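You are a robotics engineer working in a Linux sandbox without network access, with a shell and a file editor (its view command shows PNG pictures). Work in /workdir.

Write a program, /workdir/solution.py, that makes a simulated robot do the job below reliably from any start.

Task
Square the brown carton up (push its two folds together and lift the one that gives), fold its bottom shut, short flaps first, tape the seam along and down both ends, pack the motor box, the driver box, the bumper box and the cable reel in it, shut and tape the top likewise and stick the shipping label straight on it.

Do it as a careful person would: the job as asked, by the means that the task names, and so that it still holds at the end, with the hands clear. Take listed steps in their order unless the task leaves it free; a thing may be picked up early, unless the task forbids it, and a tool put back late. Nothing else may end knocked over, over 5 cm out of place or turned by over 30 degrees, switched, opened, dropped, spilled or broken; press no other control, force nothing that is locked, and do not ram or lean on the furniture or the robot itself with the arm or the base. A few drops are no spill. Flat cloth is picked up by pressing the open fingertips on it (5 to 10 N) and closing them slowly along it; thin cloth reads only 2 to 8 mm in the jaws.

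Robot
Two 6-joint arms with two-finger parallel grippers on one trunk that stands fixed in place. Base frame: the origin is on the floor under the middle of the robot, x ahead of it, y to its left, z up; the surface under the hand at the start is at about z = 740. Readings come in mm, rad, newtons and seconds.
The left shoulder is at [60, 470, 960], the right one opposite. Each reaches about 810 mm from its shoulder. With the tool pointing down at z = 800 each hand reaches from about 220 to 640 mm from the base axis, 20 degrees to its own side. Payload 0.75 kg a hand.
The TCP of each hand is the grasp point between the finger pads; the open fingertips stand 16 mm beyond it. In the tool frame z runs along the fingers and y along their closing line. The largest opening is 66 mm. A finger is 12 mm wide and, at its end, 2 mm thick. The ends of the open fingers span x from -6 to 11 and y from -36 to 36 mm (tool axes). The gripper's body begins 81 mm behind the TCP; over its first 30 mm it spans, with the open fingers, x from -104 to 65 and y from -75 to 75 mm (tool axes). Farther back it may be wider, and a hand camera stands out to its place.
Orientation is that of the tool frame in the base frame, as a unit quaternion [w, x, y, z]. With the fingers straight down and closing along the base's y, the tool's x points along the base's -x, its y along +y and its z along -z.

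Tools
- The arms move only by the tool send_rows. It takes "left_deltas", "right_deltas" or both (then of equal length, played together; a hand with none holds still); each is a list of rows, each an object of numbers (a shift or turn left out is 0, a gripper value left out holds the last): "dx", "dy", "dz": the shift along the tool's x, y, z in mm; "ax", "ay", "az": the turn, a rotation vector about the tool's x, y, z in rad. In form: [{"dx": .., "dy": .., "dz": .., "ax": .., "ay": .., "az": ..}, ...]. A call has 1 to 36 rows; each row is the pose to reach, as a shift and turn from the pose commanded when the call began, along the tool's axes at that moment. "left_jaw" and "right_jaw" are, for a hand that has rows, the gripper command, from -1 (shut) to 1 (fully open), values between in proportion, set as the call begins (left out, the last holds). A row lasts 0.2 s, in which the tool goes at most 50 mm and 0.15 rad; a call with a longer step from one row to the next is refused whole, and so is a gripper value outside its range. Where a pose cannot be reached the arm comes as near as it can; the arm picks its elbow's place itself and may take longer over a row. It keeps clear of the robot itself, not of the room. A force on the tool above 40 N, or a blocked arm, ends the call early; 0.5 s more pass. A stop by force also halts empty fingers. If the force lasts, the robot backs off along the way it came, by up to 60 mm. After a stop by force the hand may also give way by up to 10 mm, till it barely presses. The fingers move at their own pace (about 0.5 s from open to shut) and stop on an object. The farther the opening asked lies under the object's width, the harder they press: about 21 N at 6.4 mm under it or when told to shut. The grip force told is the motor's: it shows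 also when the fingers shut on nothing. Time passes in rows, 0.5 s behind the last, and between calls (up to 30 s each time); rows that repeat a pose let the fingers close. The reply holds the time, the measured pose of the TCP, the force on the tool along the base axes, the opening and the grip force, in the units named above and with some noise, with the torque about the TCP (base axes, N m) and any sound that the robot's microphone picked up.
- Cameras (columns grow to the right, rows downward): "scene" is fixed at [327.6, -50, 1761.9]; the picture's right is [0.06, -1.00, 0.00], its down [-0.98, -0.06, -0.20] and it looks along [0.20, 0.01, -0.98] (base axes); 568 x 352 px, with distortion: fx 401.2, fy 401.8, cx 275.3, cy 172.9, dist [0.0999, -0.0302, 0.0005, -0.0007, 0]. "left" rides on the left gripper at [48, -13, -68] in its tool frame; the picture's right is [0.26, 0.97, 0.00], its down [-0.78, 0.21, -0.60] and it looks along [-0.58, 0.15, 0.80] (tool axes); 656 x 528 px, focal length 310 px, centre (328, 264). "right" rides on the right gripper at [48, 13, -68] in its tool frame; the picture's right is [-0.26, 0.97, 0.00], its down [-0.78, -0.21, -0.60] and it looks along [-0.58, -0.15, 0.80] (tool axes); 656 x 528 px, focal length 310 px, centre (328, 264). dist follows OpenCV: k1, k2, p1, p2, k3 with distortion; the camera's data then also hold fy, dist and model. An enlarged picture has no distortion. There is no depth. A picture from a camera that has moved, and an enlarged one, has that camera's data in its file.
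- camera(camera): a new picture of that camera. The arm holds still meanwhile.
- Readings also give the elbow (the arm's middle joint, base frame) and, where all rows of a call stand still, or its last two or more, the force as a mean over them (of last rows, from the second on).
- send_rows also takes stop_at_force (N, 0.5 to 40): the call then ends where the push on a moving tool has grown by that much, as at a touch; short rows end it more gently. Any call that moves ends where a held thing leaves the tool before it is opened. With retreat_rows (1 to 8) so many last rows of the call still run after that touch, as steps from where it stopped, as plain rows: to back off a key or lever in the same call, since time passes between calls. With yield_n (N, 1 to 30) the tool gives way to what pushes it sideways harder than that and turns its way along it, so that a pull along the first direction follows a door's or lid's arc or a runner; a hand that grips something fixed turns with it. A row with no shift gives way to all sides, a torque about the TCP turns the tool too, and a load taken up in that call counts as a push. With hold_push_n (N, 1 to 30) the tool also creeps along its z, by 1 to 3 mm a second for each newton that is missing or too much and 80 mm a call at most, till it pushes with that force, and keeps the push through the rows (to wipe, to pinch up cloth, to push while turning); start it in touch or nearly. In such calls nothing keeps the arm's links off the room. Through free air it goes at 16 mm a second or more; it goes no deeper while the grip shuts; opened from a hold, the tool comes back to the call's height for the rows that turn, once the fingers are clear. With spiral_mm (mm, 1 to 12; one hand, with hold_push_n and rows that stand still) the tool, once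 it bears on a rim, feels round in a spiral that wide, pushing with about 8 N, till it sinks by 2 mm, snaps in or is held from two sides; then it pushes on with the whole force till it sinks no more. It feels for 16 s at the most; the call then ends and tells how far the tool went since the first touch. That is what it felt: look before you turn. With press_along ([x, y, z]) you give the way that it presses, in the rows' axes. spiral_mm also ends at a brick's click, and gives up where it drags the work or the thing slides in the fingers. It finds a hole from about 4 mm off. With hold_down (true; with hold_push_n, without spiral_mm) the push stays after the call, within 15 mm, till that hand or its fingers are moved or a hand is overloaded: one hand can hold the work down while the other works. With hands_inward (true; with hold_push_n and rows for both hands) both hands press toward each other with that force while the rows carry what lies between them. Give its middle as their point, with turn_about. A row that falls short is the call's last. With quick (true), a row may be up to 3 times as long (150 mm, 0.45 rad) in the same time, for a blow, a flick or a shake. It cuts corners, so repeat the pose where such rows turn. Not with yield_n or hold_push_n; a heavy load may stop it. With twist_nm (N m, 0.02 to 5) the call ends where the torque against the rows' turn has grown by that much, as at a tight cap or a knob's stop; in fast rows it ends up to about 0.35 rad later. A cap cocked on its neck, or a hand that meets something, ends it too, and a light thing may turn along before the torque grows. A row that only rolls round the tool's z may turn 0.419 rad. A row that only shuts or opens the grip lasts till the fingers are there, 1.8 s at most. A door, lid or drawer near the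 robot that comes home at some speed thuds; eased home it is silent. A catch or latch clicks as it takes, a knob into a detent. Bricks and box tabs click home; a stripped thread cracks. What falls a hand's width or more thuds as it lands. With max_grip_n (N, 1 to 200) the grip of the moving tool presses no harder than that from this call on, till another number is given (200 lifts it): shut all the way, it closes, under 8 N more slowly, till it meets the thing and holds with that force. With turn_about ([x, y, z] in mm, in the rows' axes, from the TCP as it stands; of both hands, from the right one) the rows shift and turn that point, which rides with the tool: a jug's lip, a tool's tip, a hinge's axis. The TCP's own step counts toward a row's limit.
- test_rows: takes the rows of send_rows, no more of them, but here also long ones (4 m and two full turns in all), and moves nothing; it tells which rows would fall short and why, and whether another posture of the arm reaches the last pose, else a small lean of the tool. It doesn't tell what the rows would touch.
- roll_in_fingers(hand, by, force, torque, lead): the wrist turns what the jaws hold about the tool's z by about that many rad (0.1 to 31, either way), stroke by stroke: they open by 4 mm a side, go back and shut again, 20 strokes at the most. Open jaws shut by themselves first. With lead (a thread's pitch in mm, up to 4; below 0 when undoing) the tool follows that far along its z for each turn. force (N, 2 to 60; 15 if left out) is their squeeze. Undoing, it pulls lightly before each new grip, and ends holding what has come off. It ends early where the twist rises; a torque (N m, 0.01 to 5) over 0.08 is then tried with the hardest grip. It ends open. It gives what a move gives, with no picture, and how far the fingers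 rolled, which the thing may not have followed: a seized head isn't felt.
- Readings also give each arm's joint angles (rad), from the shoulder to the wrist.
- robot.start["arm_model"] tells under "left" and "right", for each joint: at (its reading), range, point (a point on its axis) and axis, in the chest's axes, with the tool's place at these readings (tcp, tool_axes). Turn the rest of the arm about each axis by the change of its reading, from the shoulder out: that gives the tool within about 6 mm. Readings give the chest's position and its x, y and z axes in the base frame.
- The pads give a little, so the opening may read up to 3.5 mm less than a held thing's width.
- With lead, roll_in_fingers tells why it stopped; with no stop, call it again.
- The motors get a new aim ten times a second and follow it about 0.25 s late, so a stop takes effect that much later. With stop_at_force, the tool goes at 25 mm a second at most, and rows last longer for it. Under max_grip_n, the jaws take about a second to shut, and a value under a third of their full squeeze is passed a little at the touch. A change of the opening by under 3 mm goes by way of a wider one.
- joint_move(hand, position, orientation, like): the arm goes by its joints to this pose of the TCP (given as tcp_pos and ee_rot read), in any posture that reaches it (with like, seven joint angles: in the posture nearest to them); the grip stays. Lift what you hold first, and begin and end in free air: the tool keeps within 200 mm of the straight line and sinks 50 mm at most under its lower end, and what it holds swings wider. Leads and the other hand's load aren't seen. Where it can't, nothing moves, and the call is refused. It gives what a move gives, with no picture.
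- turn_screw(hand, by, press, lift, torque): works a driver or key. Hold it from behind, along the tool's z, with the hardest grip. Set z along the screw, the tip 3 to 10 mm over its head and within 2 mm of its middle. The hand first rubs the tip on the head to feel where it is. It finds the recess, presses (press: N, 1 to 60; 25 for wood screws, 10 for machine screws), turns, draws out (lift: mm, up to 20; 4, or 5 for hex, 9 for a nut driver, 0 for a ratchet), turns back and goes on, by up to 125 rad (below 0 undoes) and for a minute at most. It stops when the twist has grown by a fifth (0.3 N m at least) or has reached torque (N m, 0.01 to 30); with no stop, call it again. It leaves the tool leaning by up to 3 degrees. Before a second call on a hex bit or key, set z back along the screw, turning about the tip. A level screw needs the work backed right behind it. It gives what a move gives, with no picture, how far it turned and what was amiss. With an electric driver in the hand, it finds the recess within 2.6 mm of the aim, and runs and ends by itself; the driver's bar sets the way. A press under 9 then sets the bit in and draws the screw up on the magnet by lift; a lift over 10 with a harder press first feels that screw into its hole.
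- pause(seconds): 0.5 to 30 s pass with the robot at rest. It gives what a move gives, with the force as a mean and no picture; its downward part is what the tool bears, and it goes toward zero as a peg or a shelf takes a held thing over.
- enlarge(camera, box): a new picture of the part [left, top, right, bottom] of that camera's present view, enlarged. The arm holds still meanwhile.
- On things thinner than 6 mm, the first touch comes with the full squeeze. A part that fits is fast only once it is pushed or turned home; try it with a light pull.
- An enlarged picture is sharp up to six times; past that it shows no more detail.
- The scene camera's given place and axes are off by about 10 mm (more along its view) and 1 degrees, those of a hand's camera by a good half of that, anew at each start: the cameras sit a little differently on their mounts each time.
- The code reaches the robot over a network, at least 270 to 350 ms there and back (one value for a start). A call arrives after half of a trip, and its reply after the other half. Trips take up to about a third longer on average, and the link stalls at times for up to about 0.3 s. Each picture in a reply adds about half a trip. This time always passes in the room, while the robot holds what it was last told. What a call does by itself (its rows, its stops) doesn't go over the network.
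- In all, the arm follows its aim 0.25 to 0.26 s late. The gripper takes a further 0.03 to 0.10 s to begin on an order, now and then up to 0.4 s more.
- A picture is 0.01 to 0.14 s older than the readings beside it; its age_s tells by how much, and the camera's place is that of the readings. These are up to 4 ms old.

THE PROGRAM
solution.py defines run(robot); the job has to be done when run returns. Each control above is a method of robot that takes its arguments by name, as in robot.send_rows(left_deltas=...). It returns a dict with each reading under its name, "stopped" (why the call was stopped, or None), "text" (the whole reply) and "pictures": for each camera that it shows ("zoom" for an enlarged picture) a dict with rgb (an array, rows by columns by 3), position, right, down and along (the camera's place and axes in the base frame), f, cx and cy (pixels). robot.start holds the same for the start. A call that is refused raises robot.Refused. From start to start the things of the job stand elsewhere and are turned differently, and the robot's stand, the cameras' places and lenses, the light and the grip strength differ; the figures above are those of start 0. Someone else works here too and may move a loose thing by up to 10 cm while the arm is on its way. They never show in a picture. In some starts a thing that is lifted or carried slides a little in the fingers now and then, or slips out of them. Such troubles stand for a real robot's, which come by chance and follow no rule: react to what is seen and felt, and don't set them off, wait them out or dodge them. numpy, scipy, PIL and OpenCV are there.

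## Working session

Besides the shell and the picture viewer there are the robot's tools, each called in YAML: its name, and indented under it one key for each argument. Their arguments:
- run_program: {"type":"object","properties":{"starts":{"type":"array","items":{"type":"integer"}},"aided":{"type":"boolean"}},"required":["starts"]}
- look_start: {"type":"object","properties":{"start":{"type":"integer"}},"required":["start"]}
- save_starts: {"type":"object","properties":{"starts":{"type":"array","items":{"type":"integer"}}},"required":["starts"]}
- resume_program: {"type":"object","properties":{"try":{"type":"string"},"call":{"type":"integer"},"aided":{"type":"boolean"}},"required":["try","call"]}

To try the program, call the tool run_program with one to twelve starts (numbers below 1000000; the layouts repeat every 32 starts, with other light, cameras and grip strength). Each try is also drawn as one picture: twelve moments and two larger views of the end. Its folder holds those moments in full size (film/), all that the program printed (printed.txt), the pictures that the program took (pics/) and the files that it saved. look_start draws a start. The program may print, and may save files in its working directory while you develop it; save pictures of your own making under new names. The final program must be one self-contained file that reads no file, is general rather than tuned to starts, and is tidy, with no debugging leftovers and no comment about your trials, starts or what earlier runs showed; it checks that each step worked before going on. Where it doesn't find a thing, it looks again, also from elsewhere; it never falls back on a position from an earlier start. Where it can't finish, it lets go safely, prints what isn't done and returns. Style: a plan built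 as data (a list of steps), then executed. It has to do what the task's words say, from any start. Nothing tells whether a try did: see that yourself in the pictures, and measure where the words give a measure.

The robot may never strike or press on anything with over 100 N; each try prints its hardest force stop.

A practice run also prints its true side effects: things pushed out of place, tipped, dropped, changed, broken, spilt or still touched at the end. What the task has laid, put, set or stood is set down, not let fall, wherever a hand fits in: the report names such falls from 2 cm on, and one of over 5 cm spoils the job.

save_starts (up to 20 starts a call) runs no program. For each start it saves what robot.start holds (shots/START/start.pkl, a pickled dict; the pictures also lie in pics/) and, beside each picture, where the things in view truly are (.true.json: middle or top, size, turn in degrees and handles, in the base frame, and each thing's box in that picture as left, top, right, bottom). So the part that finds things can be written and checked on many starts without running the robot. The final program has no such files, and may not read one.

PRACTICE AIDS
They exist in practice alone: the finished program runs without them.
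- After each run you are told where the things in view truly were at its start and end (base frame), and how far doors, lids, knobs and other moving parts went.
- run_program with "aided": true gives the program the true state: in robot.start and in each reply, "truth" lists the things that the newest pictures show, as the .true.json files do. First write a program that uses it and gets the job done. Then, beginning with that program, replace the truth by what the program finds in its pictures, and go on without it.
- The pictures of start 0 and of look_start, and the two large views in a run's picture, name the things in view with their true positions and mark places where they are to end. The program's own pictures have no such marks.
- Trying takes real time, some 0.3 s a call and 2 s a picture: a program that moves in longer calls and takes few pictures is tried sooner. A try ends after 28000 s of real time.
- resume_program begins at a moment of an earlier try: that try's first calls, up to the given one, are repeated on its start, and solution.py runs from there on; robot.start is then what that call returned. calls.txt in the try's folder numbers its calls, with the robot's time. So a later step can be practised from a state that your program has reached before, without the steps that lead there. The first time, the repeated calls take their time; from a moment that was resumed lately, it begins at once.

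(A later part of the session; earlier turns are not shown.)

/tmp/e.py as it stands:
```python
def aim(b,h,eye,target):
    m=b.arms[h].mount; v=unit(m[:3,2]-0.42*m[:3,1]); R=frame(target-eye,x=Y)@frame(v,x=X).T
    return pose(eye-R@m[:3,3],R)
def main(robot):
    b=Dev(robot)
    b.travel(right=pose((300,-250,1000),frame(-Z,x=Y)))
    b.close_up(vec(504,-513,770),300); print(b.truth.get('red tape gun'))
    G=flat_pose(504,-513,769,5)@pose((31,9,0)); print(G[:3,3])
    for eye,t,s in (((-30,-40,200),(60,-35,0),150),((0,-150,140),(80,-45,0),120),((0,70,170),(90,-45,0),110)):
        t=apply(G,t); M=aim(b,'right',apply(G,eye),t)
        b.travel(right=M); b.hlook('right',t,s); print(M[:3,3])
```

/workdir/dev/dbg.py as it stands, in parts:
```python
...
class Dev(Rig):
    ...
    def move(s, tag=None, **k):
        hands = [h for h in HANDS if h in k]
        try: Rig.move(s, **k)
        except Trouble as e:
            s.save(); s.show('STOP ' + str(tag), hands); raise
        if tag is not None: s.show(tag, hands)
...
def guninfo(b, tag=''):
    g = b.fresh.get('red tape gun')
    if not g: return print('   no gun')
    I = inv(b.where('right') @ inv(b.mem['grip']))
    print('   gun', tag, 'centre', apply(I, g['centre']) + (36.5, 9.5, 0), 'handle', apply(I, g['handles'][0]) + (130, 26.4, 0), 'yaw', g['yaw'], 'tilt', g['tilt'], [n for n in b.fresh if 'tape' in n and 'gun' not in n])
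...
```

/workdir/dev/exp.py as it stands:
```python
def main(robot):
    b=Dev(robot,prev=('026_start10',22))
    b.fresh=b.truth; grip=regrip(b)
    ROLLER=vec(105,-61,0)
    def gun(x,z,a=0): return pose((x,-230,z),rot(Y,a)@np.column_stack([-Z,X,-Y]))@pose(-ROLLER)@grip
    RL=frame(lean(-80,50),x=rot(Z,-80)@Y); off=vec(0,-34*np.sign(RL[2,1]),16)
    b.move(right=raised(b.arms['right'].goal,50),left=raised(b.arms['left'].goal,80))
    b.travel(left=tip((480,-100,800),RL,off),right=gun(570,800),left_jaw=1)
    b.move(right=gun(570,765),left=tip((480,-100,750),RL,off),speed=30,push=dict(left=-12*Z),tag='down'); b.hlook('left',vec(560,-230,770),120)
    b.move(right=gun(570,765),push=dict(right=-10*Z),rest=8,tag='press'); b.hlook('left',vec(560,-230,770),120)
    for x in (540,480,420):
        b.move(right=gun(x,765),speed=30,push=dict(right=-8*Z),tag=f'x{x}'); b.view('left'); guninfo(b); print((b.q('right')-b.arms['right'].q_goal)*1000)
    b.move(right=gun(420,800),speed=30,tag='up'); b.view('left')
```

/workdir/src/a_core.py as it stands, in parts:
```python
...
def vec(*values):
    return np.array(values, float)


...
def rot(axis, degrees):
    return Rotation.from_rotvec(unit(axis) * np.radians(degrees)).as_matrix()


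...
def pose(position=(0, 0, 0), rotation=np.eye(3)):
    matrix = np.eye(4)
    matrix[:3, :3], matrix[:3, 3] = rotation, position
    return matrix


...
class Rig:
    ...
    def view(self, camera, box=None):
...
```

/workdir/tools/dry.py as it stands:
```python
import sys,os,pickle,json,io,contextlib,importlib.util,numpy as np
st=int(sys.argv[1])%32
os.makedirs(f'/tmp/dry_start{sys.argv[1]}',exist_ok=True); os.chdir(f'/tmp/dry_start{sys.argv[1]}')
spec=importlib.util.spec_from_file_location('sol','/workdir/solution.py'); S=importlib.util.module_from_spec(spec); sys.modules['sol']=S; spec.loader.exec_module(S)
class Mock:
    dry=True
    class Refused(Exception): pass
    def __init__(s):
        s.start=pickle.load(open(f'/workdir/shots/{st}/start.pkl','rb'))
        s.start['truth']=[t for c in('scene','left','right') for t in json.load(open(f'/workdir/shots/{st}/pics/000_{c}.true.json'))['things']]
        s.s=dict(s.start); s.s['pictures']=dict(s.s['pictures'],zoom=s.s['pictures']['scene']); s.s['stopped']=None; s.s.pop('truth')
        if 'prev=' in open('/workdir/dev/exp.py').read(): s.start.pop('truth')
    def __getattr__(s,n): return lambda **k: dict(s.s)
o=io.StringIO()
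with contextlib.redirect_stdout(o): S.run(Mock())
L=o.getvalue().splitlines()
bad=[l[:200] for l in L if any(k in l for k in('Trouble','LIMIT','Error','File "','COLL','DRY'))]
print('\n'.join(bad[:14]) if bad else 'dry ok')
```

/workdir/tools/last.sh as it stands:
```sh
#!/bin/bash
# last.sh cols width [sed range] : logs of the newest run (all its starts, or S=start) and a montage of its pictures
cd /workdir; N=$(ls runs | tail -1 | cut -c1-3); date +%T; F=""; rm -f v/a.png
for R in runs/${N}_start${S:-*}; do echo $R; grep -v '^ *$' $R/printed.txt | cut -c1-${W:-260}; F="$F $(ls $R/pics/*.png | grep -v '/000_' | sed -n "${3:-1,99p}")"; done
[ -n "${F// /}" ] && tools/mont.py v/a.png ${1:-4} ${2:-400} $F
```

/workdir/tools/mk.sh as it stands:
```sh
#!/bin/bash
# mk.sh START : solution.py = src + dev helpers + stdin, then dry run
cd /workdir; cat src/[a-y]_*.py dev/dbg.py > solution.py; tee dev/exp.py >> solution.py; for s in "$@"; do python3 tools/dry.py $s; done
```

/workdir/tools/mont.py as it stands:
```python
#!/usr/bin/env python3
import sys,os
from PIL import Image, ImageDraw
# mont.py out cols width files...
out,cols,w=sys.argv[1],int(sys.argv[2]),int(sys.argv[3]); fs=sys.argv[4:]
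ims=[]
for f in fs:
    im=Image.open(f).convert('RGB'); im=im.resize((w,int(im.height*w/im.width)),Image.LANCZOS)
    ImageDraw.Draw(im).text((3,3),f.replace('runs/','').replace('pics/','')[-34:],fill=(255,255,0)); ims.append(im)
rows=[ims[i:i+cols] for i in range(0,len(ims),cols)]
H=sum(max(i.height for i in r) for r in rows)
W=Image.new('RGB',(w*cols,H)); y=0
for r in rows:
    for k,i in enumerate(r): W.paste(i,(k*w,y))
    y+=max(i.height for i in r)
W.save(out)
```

resume_program:
  try: "026_start10"
  call: 22
  aided: true

```text
start 10: the program ran to its end; ended at 63 s after 14 calls; force stops 0; side effects: spares carton left is still touched; spares gun is still touched; picture: runs/027_start10/film.png
truly, at the start (base frame, mm): brown carton middle [470.0, -125.0, 742.0], turned -90.0 degrees; motor box middle [311.0, 81.0, 759.0], turned -171.0 degrees; brown carton inside top [428.0, -125.0, 818.0], turned -90.0 degrees; driver box middle [320.0, 238.0, 751.0], turned 98.0 degrees; bumper box middle [414.0, 36.0, 756.0], turned -30.0 degrees; cable reel middle [467.0, 207.0, 757.0], turned -19.0 degrees; shipping label middle [600.0, 100.0, 815.0], turned -90.0 degrees; brown carton left bottom flap middle [388.0, -90.0, 748.0], turned to 0.0 degrees (shut 90.0, open 0.0); brown carton front bottom flap middle [384.0, -125.0, 742.0], turned to 0.0 degrees (shut 90.0, open 0.0); brown carton back bottom flap middle [384.0, -275.0, 751.0], turned to 0.0 degrees (shut 90.0, open 0.0); brown carton left wall middle [470.0, -90.0, 748.0], turned to 2.0 degrees (shut 90.0, open 0.0); brown carton back wall middle [470.0, -275.0, 751.0], turned to 178.0 degrees (shut 90.0, open 0.0); label feeder middle [626.0, 100.0, 777.0], turned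 -90.0 degrees; brown carton left top flap middle [552.0, -90.0, 748.0], turned to 0.0 degrees (shut 90.0, open 0.0); brown carton front top flap middle [556.0, -125.0, 742.0], turned to 0.0 degrees (shut 90.0, open 0.0); brown carton back top flap middle [556.0, -275.0, 751.0], turned to 0.0 degrees (shut 90.0, open 0.0)
truly, at the end (base frame, mm): motor box middle [311.0, 81.0, 759.0], turned -171.0 degrees; brown carton inside top [432.0, -131.0, 818.0], turned -90.0 degrees; driver box middle [320.0, 238.0, 751.0], turned 98.0 degrees; bumper box middle [414.0, 36.0, 756.0], turned -30.0 degrees; cable reel middle [467.0, 207.0, 757.0], turned -19.0 degrees; shipping label middle [600.0, 100.0, 815.0], turned -90.0 degrees; brown carton left wall middle [474.0, -96.0, 748.0], turned to 2.0 degrees (shut 90.0, open 0.0); red tape gun middle [473.0, -229.0, 942.0], turned -39.0 degrees; brown carton left top flap middle [557.0, -97.0, 748.0], turned to 0.0 degrees (shut 90.0, open 0.0); brown carton left bottom flap middle [392.0, -96.0, 748.0], turned to 0.0 degrees (shut 90.0, open 0.0); brown carton front top flap middle [561.0, -132.0, 742.0], turned to 0.1 degrees (shut 90.0, open 0.0); brown carton front bottom flap middle [388.0, -131.0, 742.0], turned to 0.1 degrees (shut 90.0, open 0.0); brown carton back wall middle [474.0, -281.0, 751.0], turned to 178.0 degrees (shut 90.0, open 0.0); brown carton back top flap middle [560.0, -282.0, 751.0], turned to 0.4 degrees (shut 90.0, open 0.0); brown carton back bottom flap middle [387.0, -281.0, 751.0], turned to 0.0 degrees (shut 90.0, open 0.0); label feeder middle [626.0, 100.0, 777.0], turned -90.0 degrees
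truly, parts that move: brown carton left bottom flap turns from 90 (shut) to 0 (open) degrees: 0 at the start, 0 to 0 on the way, 0 at the end; brown carton front bottom flap turns from 90 (shut) to 0 (open) degrees: 0 at the start, 0 to 0.1 on the way, 0.1 at the end; brown carton back bottom flap turns from 90 (shut) to 0 (open) degrees: 0 at the start, 0 to 0 on the way, 0 at the end; brown carton left wall turns from 90 (shut) to 0 (open) degrees: 2 at the start, 2 to 2 on the way, 2 at the end; brown carton back wall turns from 90 (shut) to 0 (open) degrees: 178 at the start, 178 to 178 on the way, 178 at the end; brown carton left top flap turns from 90 (shut) to 0 (open) degrees: 0 at the start, 0 to 0 on the way, 0 at the end; brown carton front top flap turns from 90 (shut) to 0 (open) degrees: 0 at the start, 0 to 0.1 on the way, 0.1 at the end; brown carton back top flap turns from 90 (shut) to 0 (open) degrees: 0 at the start, 0 to 0.6 on the way, 0.4 at the end
```

```bash
cd /workdir; tools/last.sh 3 450
```

```text
15:00:01
runs/027_start10
   grip [-74.8 -29.4  -5.3] [ 62.7   0.  -77.9]
[25 t=48] down |l p[480 -106 783] e[-1.6 3.2 -3.3] F[-6 7 12] w64.7 |r p[601 -225 942] e[-0.5 0.1 -2.4] F[2 0 1] w21.8
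[27 t=51] press |r p[601 -224 943] e[-0.4 0.6 -1.9] F[2 0 6] w21.8
[29 t=53] x540 |r p[574 -226 944] e[2.6 -1.7 -1.1] F[9 1 2] w21.8
   gun  centre [-0.5 -0.2 -0.6] handle [-1.1 -1.9 -1. ] yaw -17.0 tilt 90 []
[-4.8  4.6 -1.5  7.4 -4.8 -7.4]
[31 t=56] x480 |r p[515 -226 944] e[3.5 -0.8 -0.8] F[9 1 3] w21.8
   gun  centre [-1.3  0.   0.1] handle [-0.8 -1.  -0.9] yaw -34.0 tilt 90 []
[-3.   7.5 -8.9  2.  -2.9  2.9]
[33 t=60] x420 |r p[455 -226 944] e[3.4 -1.4 -0.4] F[7 0 3] w21.8
   gun  centre [-0.8  1.  -0.3] handle [-0.4 -0.7 -1.6] yaw -18.0 tilt 90 []
[-5.6  5.8 -5.3  6.  -1.4 -6.4]
[35 t=62] up |r p[452 -224 980] e[0.6 1. -0.1] F[1 0 -8] w21.8
```

View /workdir/v/a.png

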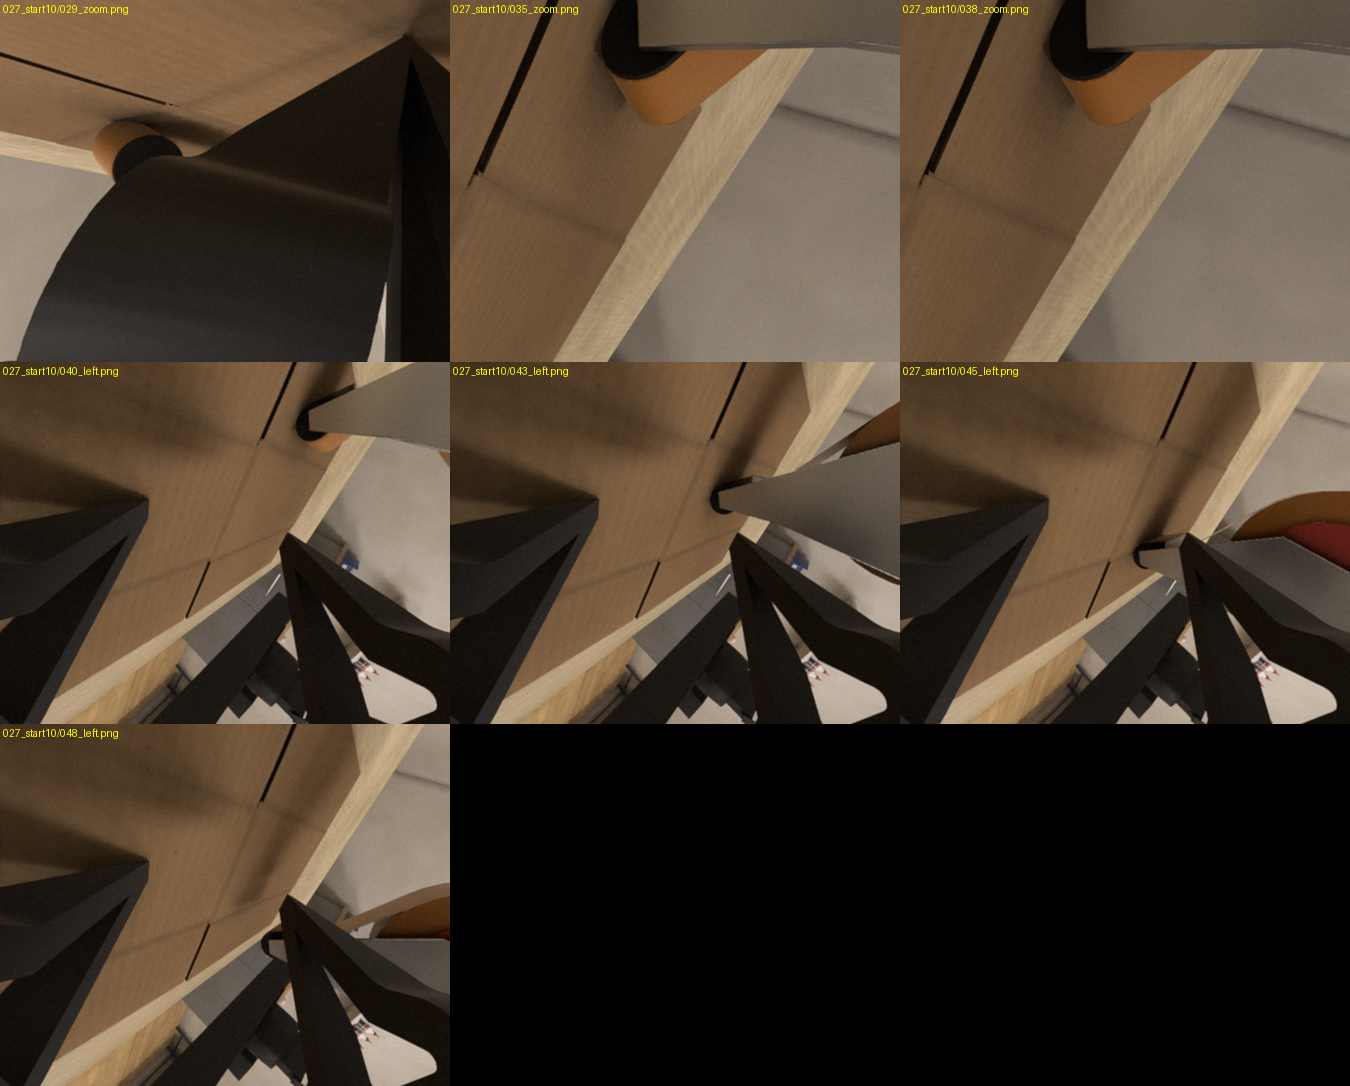

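```bash
cd /workdir
tools/mk.sh 10 <<'E'
def main(robot):
    b=Dev(robot,prev=('027_start10',36))
    grip=b.mem['grip']; ROLLER=vec(105,-61,0)
    def gun(x,z,a=0): return pose((x,-230,z),rot(Y,a)@np.column_stack([-Z,X,-Y]))@pose(-ROLLER)@grip
    for x0,a,dx,f in ((470,37,-70,12),(560,-45,-90,6),(480,0,50,20)):
        b.move(right=gun(x0,800,a)); b.move(right=gun(x0,765,a),speed=30); b.move(right=gun(x0,765,a),push=dict(right=-f*Z),rest=12,tag='press'); b.view('left')
        b.move(right=gun(x0+dx,765,a),speed=30,push=dict(right=-f*Z),tag='drag'); b.move(right=gun(x0+dx,800,a),speed=30); b.view('left'); guninfo(b)
    print([k for k in b.reading if not k.startswith(('left','right'))])
E
```

```text
  File "/workdir/solution.py", line 395, in move
  File "/workdir/solution.py", line 283, in move
  File "/workdir/solution.py", line 415, in solve
  File "/workdir/solution.py", line 167, in solve
    raise Trouble(f'the {self.name} arm cannot reach {np.round(target[:3, 3])}')
sol.Trouble: the right arm cannot reach [ 603. -225.  925.]
```

```bash
cd /workdir; sed -e 's/(470,37,-70,12)/(430,37,-60,12)/' dev/exp.py > /tmp/e.py; tools/mk.sh 10 < /tmp/e.py
```

```text
dry ok
```

resume_program:
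  try: "027_start10"
  call: 36
  aided: true

```text
start 10: the program ran to its end; ended at 105 s after 21 calls; force stops 0; side effects: spares carton left is still touched; spares gun is still touched; picture: runs/028_start10/film.png
truly, at the start (base frame, mm): brown carton middle [470.0, -125.0, 742.0], turned -90.0 degrees; motor box middle [311.0, 81.0, 759.0], turned -171.0 degrees; brown carton inside top [428.0, -125.0, 818.0], turned -90.0 degrees; driver box middle [320.0, 238.0, 751.0], turned 98.0 degrees; bumper box middle [414.0, 36.0, 756.0], turned -30.0 degrees; cable reel middle [467.0, 207.0, 757.0], turned -19.0 degrees; shipping label middle [600.0, 100.0, 815.0], turned -90.0 degrees; brown carton left bottom flap middle [388.0, -90.0, 748.0], turned to 0.0 degrees (shut 90.0, open 0.0); brown carton front bottom flap middle [384.0, -125.0, 742.0], turned to 0.0 degrees (shut 90.0, open 0.0); brown carton back bottom flap middle [384.0, -275.0, 751.0], turned to 0.0 degrees (shut 90.0, open 0.0); brown carton left wall middle [470.0, -90.0, 748.0], turned to 2.0 degrees (shut 90.0, open 0.0); brown carton back wall middle [470.0, -275.0, 751.0], turned to 178.0 degrees (shut 90.0, open 0.0); label feeder middle [626.0, 100.0, 777.0], turned -90.0 degrees; brown carton left top flap middle [552.0, -90.0, 748.0], turned to 0.0 degrees (shut 90.0, open 0.0); brown carton front top flap middle [556.0, -125.0, 742.0], turned to 0.0 degrees (shut 90.0, open 0.0); brown carton back top flap middle [556.0, -275.0, 751.0], turned to 0.0 degrees (shut 90.0, open 0.0)
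truly, at the end (base frame, mm): motor box middle [311.0, 81.0, 759.0], turned -171.0 degrees; brown carton inside top [433.0, -132.0, 818.0], turned -90.0 degrees; driver box middle [320.0, 238.0, 751.0], turned 98.0 degrees; bumper box middle [414.0, 36.0, 756.0], turned -30.0 degrees; cable reel middle [467.0, 207.0, 757.0], turned -19.0 degrees; shipping label middle [600.0, 100.0, 815.0], turned -90.0 degrees; brown carton left wall middle [475.0, -97.0, 748.0], turned to 2.0 degrees (shut 90.0, open 0.0); red tape gun middle [582.0, -231.0, 935.0], turned -142.0 degrees; brown carton left top flap middle [557.0, -97.0, 748.0], turned to 0.0 degrees (shut 90.0, open 0.0); brown carton left bottom flap middle [392.0, -96.0, 748.0], turned to 0.0 degrees (shut 90.0, open 0.0); brown carton front top flap middle [561.0, -132.0, 742.0], turned to 0.1 degrees (shut 90.0, open 0.0); brown carton front bottom flap middle [388.0, -131.0, 742.0], turned to 0.1 degrees (shut 90.0, open 0.0); brown carton back wall middle [474.0, -282.0, 751.0], turned to 178.0 degrees (shut 90.0, open 0.0); brown carton back top flap middle [560.0, -282.0, 751.0], turned to 0.4 degrees (shut 90.0, open 0.0); brown carton back bottom flap middle [388.0, -281.0, 751.0], turned to 0.4 degrees (shut 90.0, open 0.0); label feeder middle [626.0, 100.0, 777.0], turned -90.0 degrees
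truly, parts that move: brown carton left bottom flap turns from 90 (shut) to 0 (open) degrees: 0 at the start, 0 to 0 on the way, 0 at the end; brown carton front bottom flap turns from 90 (shut) to 0 (open) degrees: 0 at the start, 0 to 0.1 on the way, 0.1 at the end; brown carton back bottom flap turns from 90 (shut) to 0 (open) degrees: 0 at the start, 0 to 0.5 on the way, 0.4 at the end; brown carton left wall turns from 90 (shut) to 0 (open) degrees: 2 at the start, 2 to 2 on the way, 2 at the end; brown carton back wall turns from 90 (shut) to 0 (open) degrees: 178 at the start, 178 to 178 on the way, 178 at the end; brown carton left top flap turns from 90 (shut) to 0 (open) degrees: 0 at the start, 0 to 0 on the way, 0 at the end; brown carton front top flap turns from 90 (shut) to 0 (open) degrees: 0 at the start, 0 to 0.1 on the way, 0.1 at the end; brown carton back top flap turns from 90 (shut) to 0 (open) degrees: 0 at the start, 0 to 0.6 on the way, 0.4 at the end
```

```bash
cd /workdir; tools/last.sh 3 400 2,7p
```

```text
15:08:47
runs/028_start10
[39 t=70] press |r p[564 -226 886] e[0.7 -1.3 -3.9] F[7 0 10] w22.4
[41 t=73] drag |r p[506 -226 886] e[2.1 -1.7 -3.6] F[9 1 6] w22.4
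   gun  centre [ 6.1 -0.1  2.3] handle [ 7.1 -1.9  0.1] yaw -177.0 tilt 89 []
[46 t=85] press |r p[454 -224 915] e[-1.3 0.3 0.2] F[0 -1 4] w21.8
[48 t=89] drag |r p[367 -225 915] e[2.1 -0.7 0.8] F[5 1 -1] w21.8
   gun  centre [10.8  1.2  2.9] handle [11.6 -0.3 -0.5] yaw -2.0 tilt 89 []
[53 t=99] press |r p[517 -223 950] e[4.9 1.5 5.2] F[8 2 22] w22.1
[55 t=102] drag |r p[555 -227 921] e[-6.7 -2. -23.6] F[-9 -1 3] w27.2
   gun  centre [ 6.4 -0.9  0.2] handle [5.9 1.1 0.5] yaw -142.0 tilt 89 []
['stopped', 'text', 'time', 'chest position', 'chest axes', 'truth', 'pictures']
```

View /workdir/v/a.png

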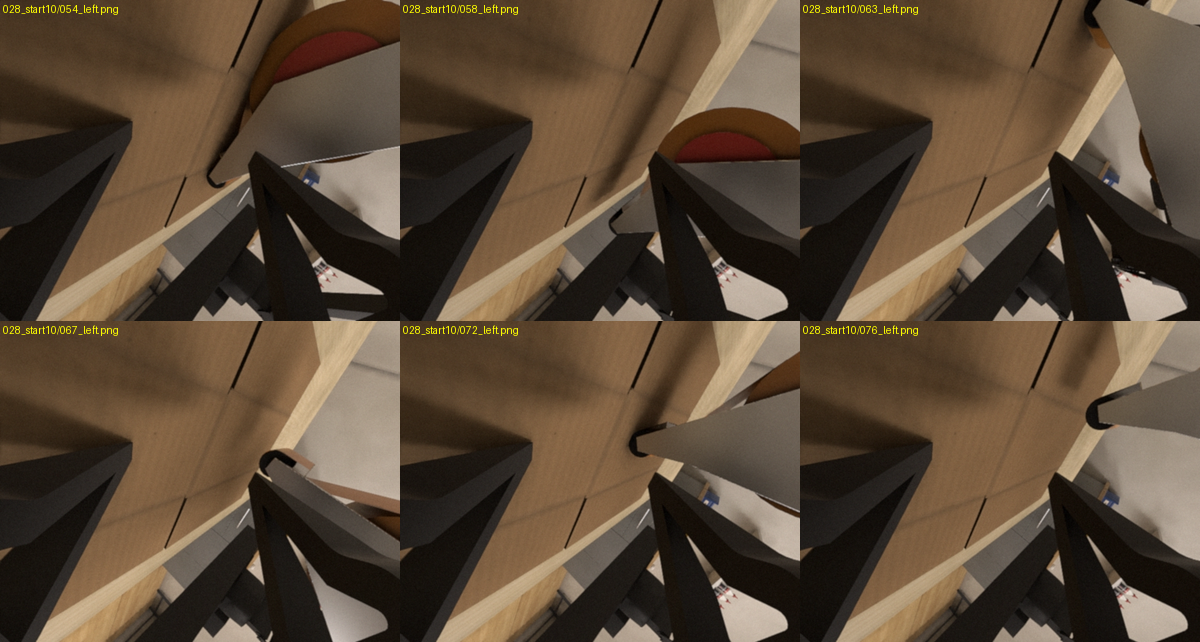

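```bash
cd /workdir && ls && cat src/a_core.py
```

```text
__pycache__
dev
pics
runs
shots
solution.py
src
start0
tools
v
import numpy as np
import cv2
from scipy.optimize import least_squares
from scipy.spatial.transform import Rotation

# ---------------------------------------------------------------- geometry (mm; angles in degrees unless named q)

X, Y, Z = np.eye(3)
inv, norm = np.linalg.inv, np.linalg.norm


def vec(*values):
    return np.array(values, float)


def unit(v):
    return np.asarray(v, float) / norm(v)


def sin(degrees):
    return np.sin(np.radians(degrees))


def cos(degrees):
    return np.cos(np.radians(degrees))


def heading(v):
    return np.degrees(np.arctan2(v[1], v[0]))


def wrap(degrees, period=360):
    return (degrees + period / 2) % period - period / 2


def rot(axis, degrees):
    return Rotation.from_rotvec(unit(axis) * np.radians(degrees)).as_matrix()


def frame(z, x=None, y=None):
    """Rotation with this z axis, and with its x or y axis as near as can be to the one given."""
    z = unit(z)
    x = np.cross(y, z) if x is None else x - z * np.dot(x, z)
    return np.column_stack([unit(x), np.cross(z, unit(x)), z])


def pose(position=(0, 0, 0), rotation=np.eye(3)):
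    matrix = np.eye(4)
    matrix[:3, :3], matrix[:3, 3] = rotation, position
    return matrix


def flat_pose(x, y, z, yaw):
    return pose((x, y, z), rot(Z, yaw))


def small_pose(six):
    return pose(six[:3], Rotation.from_rotvec(six[3:]).as_matrix())


def apply(matrix, points):
    return np.asarray(points, float) @ matrix[:3, :3].T + matrix[:3, 3]


def raised(matrix, height):
    return pose(height * Z) @ matrix


def backed(matrix, distance):
    return matrix @ pose(-distance * Z)


def between(a, b, t):
    turn = Rotation.from_matrix(a[:3, :3].T @ b[:3, :3]).as_rotvec()
    return pose((1 - t) * a[:3, 3] + t * b[:3, 3], a[:3, :3] @ Rotation.from_rotvec(t * turn).as_matrix())


def gap(a, b):
    """Distance and angle between two poses."""
    cosine = (np.trace(a[:3, :3].T @ b[:3, :3]) - 1) / 2
    return norm(a[:3, 3] - b[:3, 3]), np.degrees(np.arccos(np.clip(cosine, -1, 1)))


def rx(q):
    c, s = np.cos(q), np.sin(q)
    return np.array([[1, 0, 0], [0, c, -s], [0, s, c]])


def ry(q):
    c, s = np.cos(q), np.sin(q)
    return np.array([[c, 0, s], [0, 1, 0], [-s, 0, c]])


def rz(q):
    c, s = np.cos(q), np.sin(q)
    return np.array([[c, -s, 0], [s, c, 0], [0, 0, 1]])


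class Trouble(Exception):
    """A step did not go as it should."""


# ---------------------------------------------------------------- the arms

HANDS = ('left', 'right')
TABLE = 740.0
UPPER_ARM, FOREARM, HAND_LENGTH = 305.9, 300.0, 199.8
ELBOW_CRANK = np.arctan2(60, 300)
WRIST_TO_TOOL = np.array([[0, 0, 1.0], [0, 1, 0], [-1, 0, 0]])
Q_MIN = vec(-3.054, -1.815, 0.035, -3.054, -1.833, -3.054)
Q_MAX = vec(3.054, 1.222, 3.107, 3.054, 2.199, 3.054)
STIFFNESS = vec(80, 250, 210, 80, 45, 11) * 1000  # N mm per rad
TIP = 16.0  # how far the fingertips stand beyond the TCP


class Arm:
    """Kinematics of one arm, with the errors of its joints' zeros, its sag and its friction."""

    def __init__(self, name):
        self.name = name
        self.side = 1 if name == 'left' else -1
        self.shoulder = vec(60, 470 * self.side, 960)
        self.q_error, self.base_error = np.zeros(6), np.zeros(3)
        self.mount = pose((48, -13 * self.side, -68),
                          frame(vec(-0.58, 0.15 * self.side, 0.80), x=vec(0.26 * self.side, 0.97, 0)))
        self.load = (0.0, np.zeros(3))  # weight held, and where it acts in the tool frame
        self.goal = self.q_goal = self.sent = None  # pose wanted, readings wanted, pose last commanded
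        self.rub = np.zeros(6)  # the way that each joint last moved
        self.trim = np.zeros(6)  # what the joints have been seen to lack
        self.push = np.zeros(3)

    def chain(self, q):
        """Tool pose, joint axes and points on them, as the robot reckons them from its readings."""
        s = -self.side
        waist = rz(s * q[0])
        elbow = self.shoulder + waist @ ry(q[1] + ELBOW_CRANK)[:, 2] * UPPER_ARM
        fore = waist @ ry(q[1] + q[2] - np.pi / 2)
        wrist = elbow + fore[:, 0] * FOREARM
        rolled = fore @ rx(s * q[3])
        hand = rolled @ ry(q[4]) @ rx(s * q[5])
        axes = np.array([s * Z, waist[:, 1], waist[:, 1], s * fore[:, 0], rolled[:, 1], s * hand[:, 0]])
        points = np.array([self.shoulder, self.shoulder, elbow, wrist, wrist, wrist])
        return pose(wrist + hand[:, 0] * HAND_LENGTH, hand @ WRIST_TO_TOOL), axes, points

    def true_pose(self, q):
        return pose(self.base_error) @ self.chain(q + self.q_error)[0]

    def postures(self, target):
        """Joint readings at which the tool truly has this pose: wrist bent down, then wrist bent up."""
        s = -self.side
        wrist = target[:3, 3] - self.base_error - target[:3, 2] * HAND_LENGTH - self.shoulder
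        reach = norm(wrist)
        if not 100 < reach < UPPER_ARM + FOREARM - 2:
            return []
        waist = np.arctan2(wrist[1], wrist[0])
        q1 = (np.arctan2(np.hypot(*wrist[:2]), wrist[2]) - ELBOW_CRANK
              - np.arccos((UPPER_ARM ** 2 + reach ** 2 - FOREARM ** 2) / (2 * UPPER_ARM * reach)))
        q2 = ELBOW_CRANK + np.arccos((reach ** 2 - UPPER_ARM ** 2 - FOREARM ** 2) / (2 * UPPER_ARM * FOREARM))
        rest = (rz(waist) @ ry(q1 + q2 - np.pi / 2)).T @ target[:3, :3] @ WRIST_TO_TOOL.T
        bend = np.arccos(np.clip(rest[0, 0], -1, 1))
        return [vec(s * waist, q1, q2, s * np.arctan2(k * rest[1, 0], -k * rest[2, 0]), k * bend,
                    s * np.arctan2(k * rest[0, 1], k * rest[0, 2])) - self.q_error for k in (1, -1)]

    def solve(self, target, near, wrist_up=None):
        options = self.postures(target)
        if not options:
            raise Trouble(f'the {self.name} arm cannot reach {np.round(target[:3, 3])}')
        if wrist_up is not None:
            return options[wrist_up]
        return min(options, key=lambda q: np.abs(q - near).sum())

    def command(self, q, push):
        """The pose to command so that the joints come to q and the tool exerts this force."""
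        self.rub = np.clip(self.rub + (q - self.q_goal) / 0.004, -1, 1)
        self.trim *= np.exp(-np.abs(q - self.q_goal).max() / 0.3)
        self.q_goal = q
        tool, axes, points = self.chain(q)
        upper, fore, along, across = (axes @ np.cross(v, -Z) for v in (
            unit(points[2] - points[1]), unit(points[3] - points[2]), tool[:3, 2], tool[:3, 0]))
        sag = (vec(0, 17, 0, 0, 0, 0) * upper + vec(0, 12.3, 9.9, 0, 0, 0) * fore
               + vec(0, 3, 3.6, 10.5, 6.8, 0) * along + vec(0, -1.3, 1.5, -1.6, -2.5, 0) * across) / 1000
        weight, where = self.load
        sag -= weight * np.cross(axes, apply(tool, where) - points)[:, 2] / STIFFNESS
        effort = np.cross(axes, tool[:3, 3] - points) @ push / STIFFNESS - sag
        friction = vec(4.6, 3.6, 6.3, 5, 3.8, 7.4) / 1000 + vec(0, 0.48, 0.45, 0, 0, 0) * np.abs(effort)
        return self.chain(q + effort + friction * self.rub + self.trim)[0]


class View:
    """A picture, and the place and lens of the camera that took it."""

    def __init__(self, picture, place):
        self.rgb, self.place = picture['rgb'], place
        self.focal = vec(picture['f'], picture.get('fy') or picture['f'])
        self.centre = vec(picture['cx'], picture['cy'])
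        self.dist = np.zeros(5) if picture.get('dist') is None else vec(*picture['dist'])

    def distort(self, x, y):
        k1, k2, p1, p2, k3 = self.dist
        r = np.minimum(x * x + y * y, 2)
        gain = 1 + r * (k1 + r * (k2 + r * k3))
        return np.stack([x * gain + 2 * p1 * x * y + p2 * (r + 2 * x * x),
                         y * gain + 2 * p2 * x * y + p1 * (r + 2 * y * y)], -1)

    def pixels(self, points):
        local = apply(inv(self.place), points)
        depth = np.maximum(local[..., 2], 1.0)
        return self.centre + self.focal * self.distort(local[..., 0] / depth, local[..., 1] / depth)

    def rays(self, pixels):
        wanted = (np.asarray(pixels, float) - self.centre) / self.focal
        plain = wanted.copy()
        for _ in range(8):
            plain += wanted - self.distort(plain[..., 0], plain[..., 1])
        return plain @ self.place[:3, :2].T + self.place[:3, 2]

    def at_height(self, pixels, z):
        rays = self.rays(pixels)
        return self.place[:3, 3] + rays * ((z - self.place[2, 3]) / rays[..., 2])[..., None]


class Rig:
    """The robot, spoken to in true poses."""

    def __init__(self, robot):
        self.robot, self.reading = robot, robot.start
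        self.arms = {name: Arm(name) for name in HANDS}
        self.scene_error = np.eye(4)
        for name in HANDS:
            self.adopt(name)

    def call(self, tool, **arguments):
        reply = getattr(self.robot, tool)(**arguments)
        if 'left_tcp_pos' in reply:
            self.reading = reply
        return reply

    def q(self, hand):
        return np.delete(self.reading[hand + '_joint angles'], 2)

    def where(self, hand):
        return self.arms[hand].true_pose(self.q(hand))

    def width(self, hand):
        return self.reading[hand + '_width']

    def adopt(self, hand):
        """Take the place that the arm has got to as its goal."""
        arm = self.arms[hand]
        arm.q_goal, arm.goal, arm.push = self.q(hand), self.where(hand), np.zeros(3)
        arm.sent = arm.chain(arm.q_goal)[0]

    def jump(self, hand, target, wrist_up=False):
        """Go through free air by the joints."""
        arm = self.arms[hand]
        q = arm.postures(target)[wrist_up]
        arm.goal, arm.push, arm.sent = target, np.zeros(3), arm.command(q, np.zeros(3))
        turn = np.roll(Rotation.from_matrix(arm.sent[:3, :3]).as_quat(), 1)
        return self.call('joint_move', hand=hand, position=arm.sent[:3, 3].tolist(), orientation=turn.tolist(),
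                         like=np.insert(q, 2, 0).tolist())

    def move(self, speed=160, turn=32, rest=0, push=None, **options):
        """Take left= and right= through their poses in step; push= gives the forces to end with."""
        paths = {hand: options.pop(hand) for hand in HANDS if hand in options}
        paths = {hand: path if isinstance(path, list) else [path] for hand, path in paths.items()}
        legs = max(map(len, paths.values()))
        paths = {hand: [self.arms[hand].goal] + path + path[-1:] * (legs - len(path)) for hand, path in paths.items()}
        rows = []
        for leg in range(legs):
            size = max(np.max(np.divide(gap(*path[leg:leg + 2]), (speed, turn))) for path in paths.values())
            count = max(1, int(np.ceil(size / 0.2 - 1e-6)))
            rows += [{hand: between(*path[leg:leg + 2], (i + 1) / count) for hand, path in paths.items()}
                     for i in range(count)]
        forces = {hand: np.linspace(self.arms[hand].push, (push or {}).get(hand, np.zeros(3)), min(len(rows), 4) + 1)[1:]
                  for hand in paths}
        rows += rows[-1:] * rest
        for first in range(0, len(rows), 36):
            for hand in paths:
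                arm = self.arms[hand]
                origin, deltas = inv(arm.sent), []
                for i in range(first, min(first + 36, len(rows))):
                    arm.goal, arm.push = rows[i][hand], forces[hand][min(i, len(forces[hand]) - 1)]
                    wanted = arm.command(arm.solve(arm.goal, arm.q_goal), arm.push)
                    arm.sent = between(arm.sent, wanted, 1 / max(1, *np.divide(gap(arm.sent, wanted), (49, 8.4))))
                    step = origin @ arm.sent
                    values = [*step[:3, 3], *Rotation.from_matrix(step[:3, :3]).as_rotvec()]
                    deltas.append(dict(zip(('dx', 'dy', 'dz', 'ax', 'ay', 'az'), map(float, values))))
                options[hand + '_deltas'] = deltas
            stopped = self.call('send_rows', **options)['stopped']
            if stopped:
                for hand in paths:
                    self.adopt(hand)
                raise Trouble(f'a move was stopped: {stopped}')

    def travel(self, wrist_up=False, **options):
        """Take left= and right= to their poses with all joints turning evenly."""
        ends = {hand: (self.arms[hand].q_goal, self.arms[hand].solve(options[hand], vec(0, 0, 0, 0, 0, 0), wrist_up))
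                for hand in HANDS if hand in options}
        for count in (1, 2, 3, 4, 6, 8, 10, 12, 15, 18, 22, 27, 33, 40, 50, 65, 90):
            for hand, (first, last) in ends.items():
                options[hand] = [self.arms[hand].true_pose(q) for q in np.linspace(first, last, count + 1)]
            if all(np.all(np.less(gap(a, b), (40, 7))) for hand in ends for a, b in zip(options[hand], options[hand][1:])):
                break
        self.move(speed=200, turn=35, **options)

    def settle(self, *hands, within=0.8):
        """In free air, work off what is left between the goal and the readings."""
        for _ in range(4):
            off = [hand for hand in hands if gap(self.where(hand), self.arms[hand].goal)[0] > within]
            if not off:
                break
            for hand in off:
                arm = self.arms[hand]
                lack = np.clip(arm.q_goal - self.q(hand), -0.015, 0.015)
                clear = np.abs(lack) > 0.0007
                arm.trim += lack * clear * np.where(lack * arm.rub > 0, np.abs(arm.rub) > 0.9, 0.5)
                arm.rub = np.where(clear, np.sign(lack), arm.rub)
            self.move(**{hand: self.arms[hand].goal for hand in off})

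    def jaws(self, rest=2, **options):
        """Set the openings of left= and right=, in mm."""
        for hand in HANDS:
            if hand in options:
                options[hand + '_jaw'] = float(np.clip(options[hand] / 33 - 1, -1, 1))
                options[hand] = self.arms[hand].goal
        self.move(rest=rest, push={hand: arm.push for hand, arm in self.arms.items()}, **options)

    def view(self, camera, box=None):
        if box is None:
            picture = self.call('camera', camera=camera)['pictures'][camera]
        else:
            picture = self.call('enlarge', camera=camera, box=[int(v) for v in box])['pictures']['zoom']
        if camera in HANDS:
            return View(picture, self.where(camera) @ self.arms[camera].mount)
        return self.scene_view(picture)

    def scene_view(self, picture):
        told = pose(picture['position'], frame(vec(*picture['along']), x=vec(*picture['right'])))
        return View(picture, told @ self.scene_error)

    def close_up(self, point, size):
        """An enlarged scene picture that shows size mm around this point."""
        whole = self.scene_view(self.robot.start['pictures']['scene'])
        limit = vec(*whole.rgb.shape[1::-1])
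        share = min(1, size * whole.focal[0] / apply(inv(whole.place), point)[2] / limit[1])
        corner = np.clip(whole.pixels(point) - share * limit / 2, 0, (1 - share) * limit)
        return self.view('scene', [*corner, *(corner + share * limit)])
```

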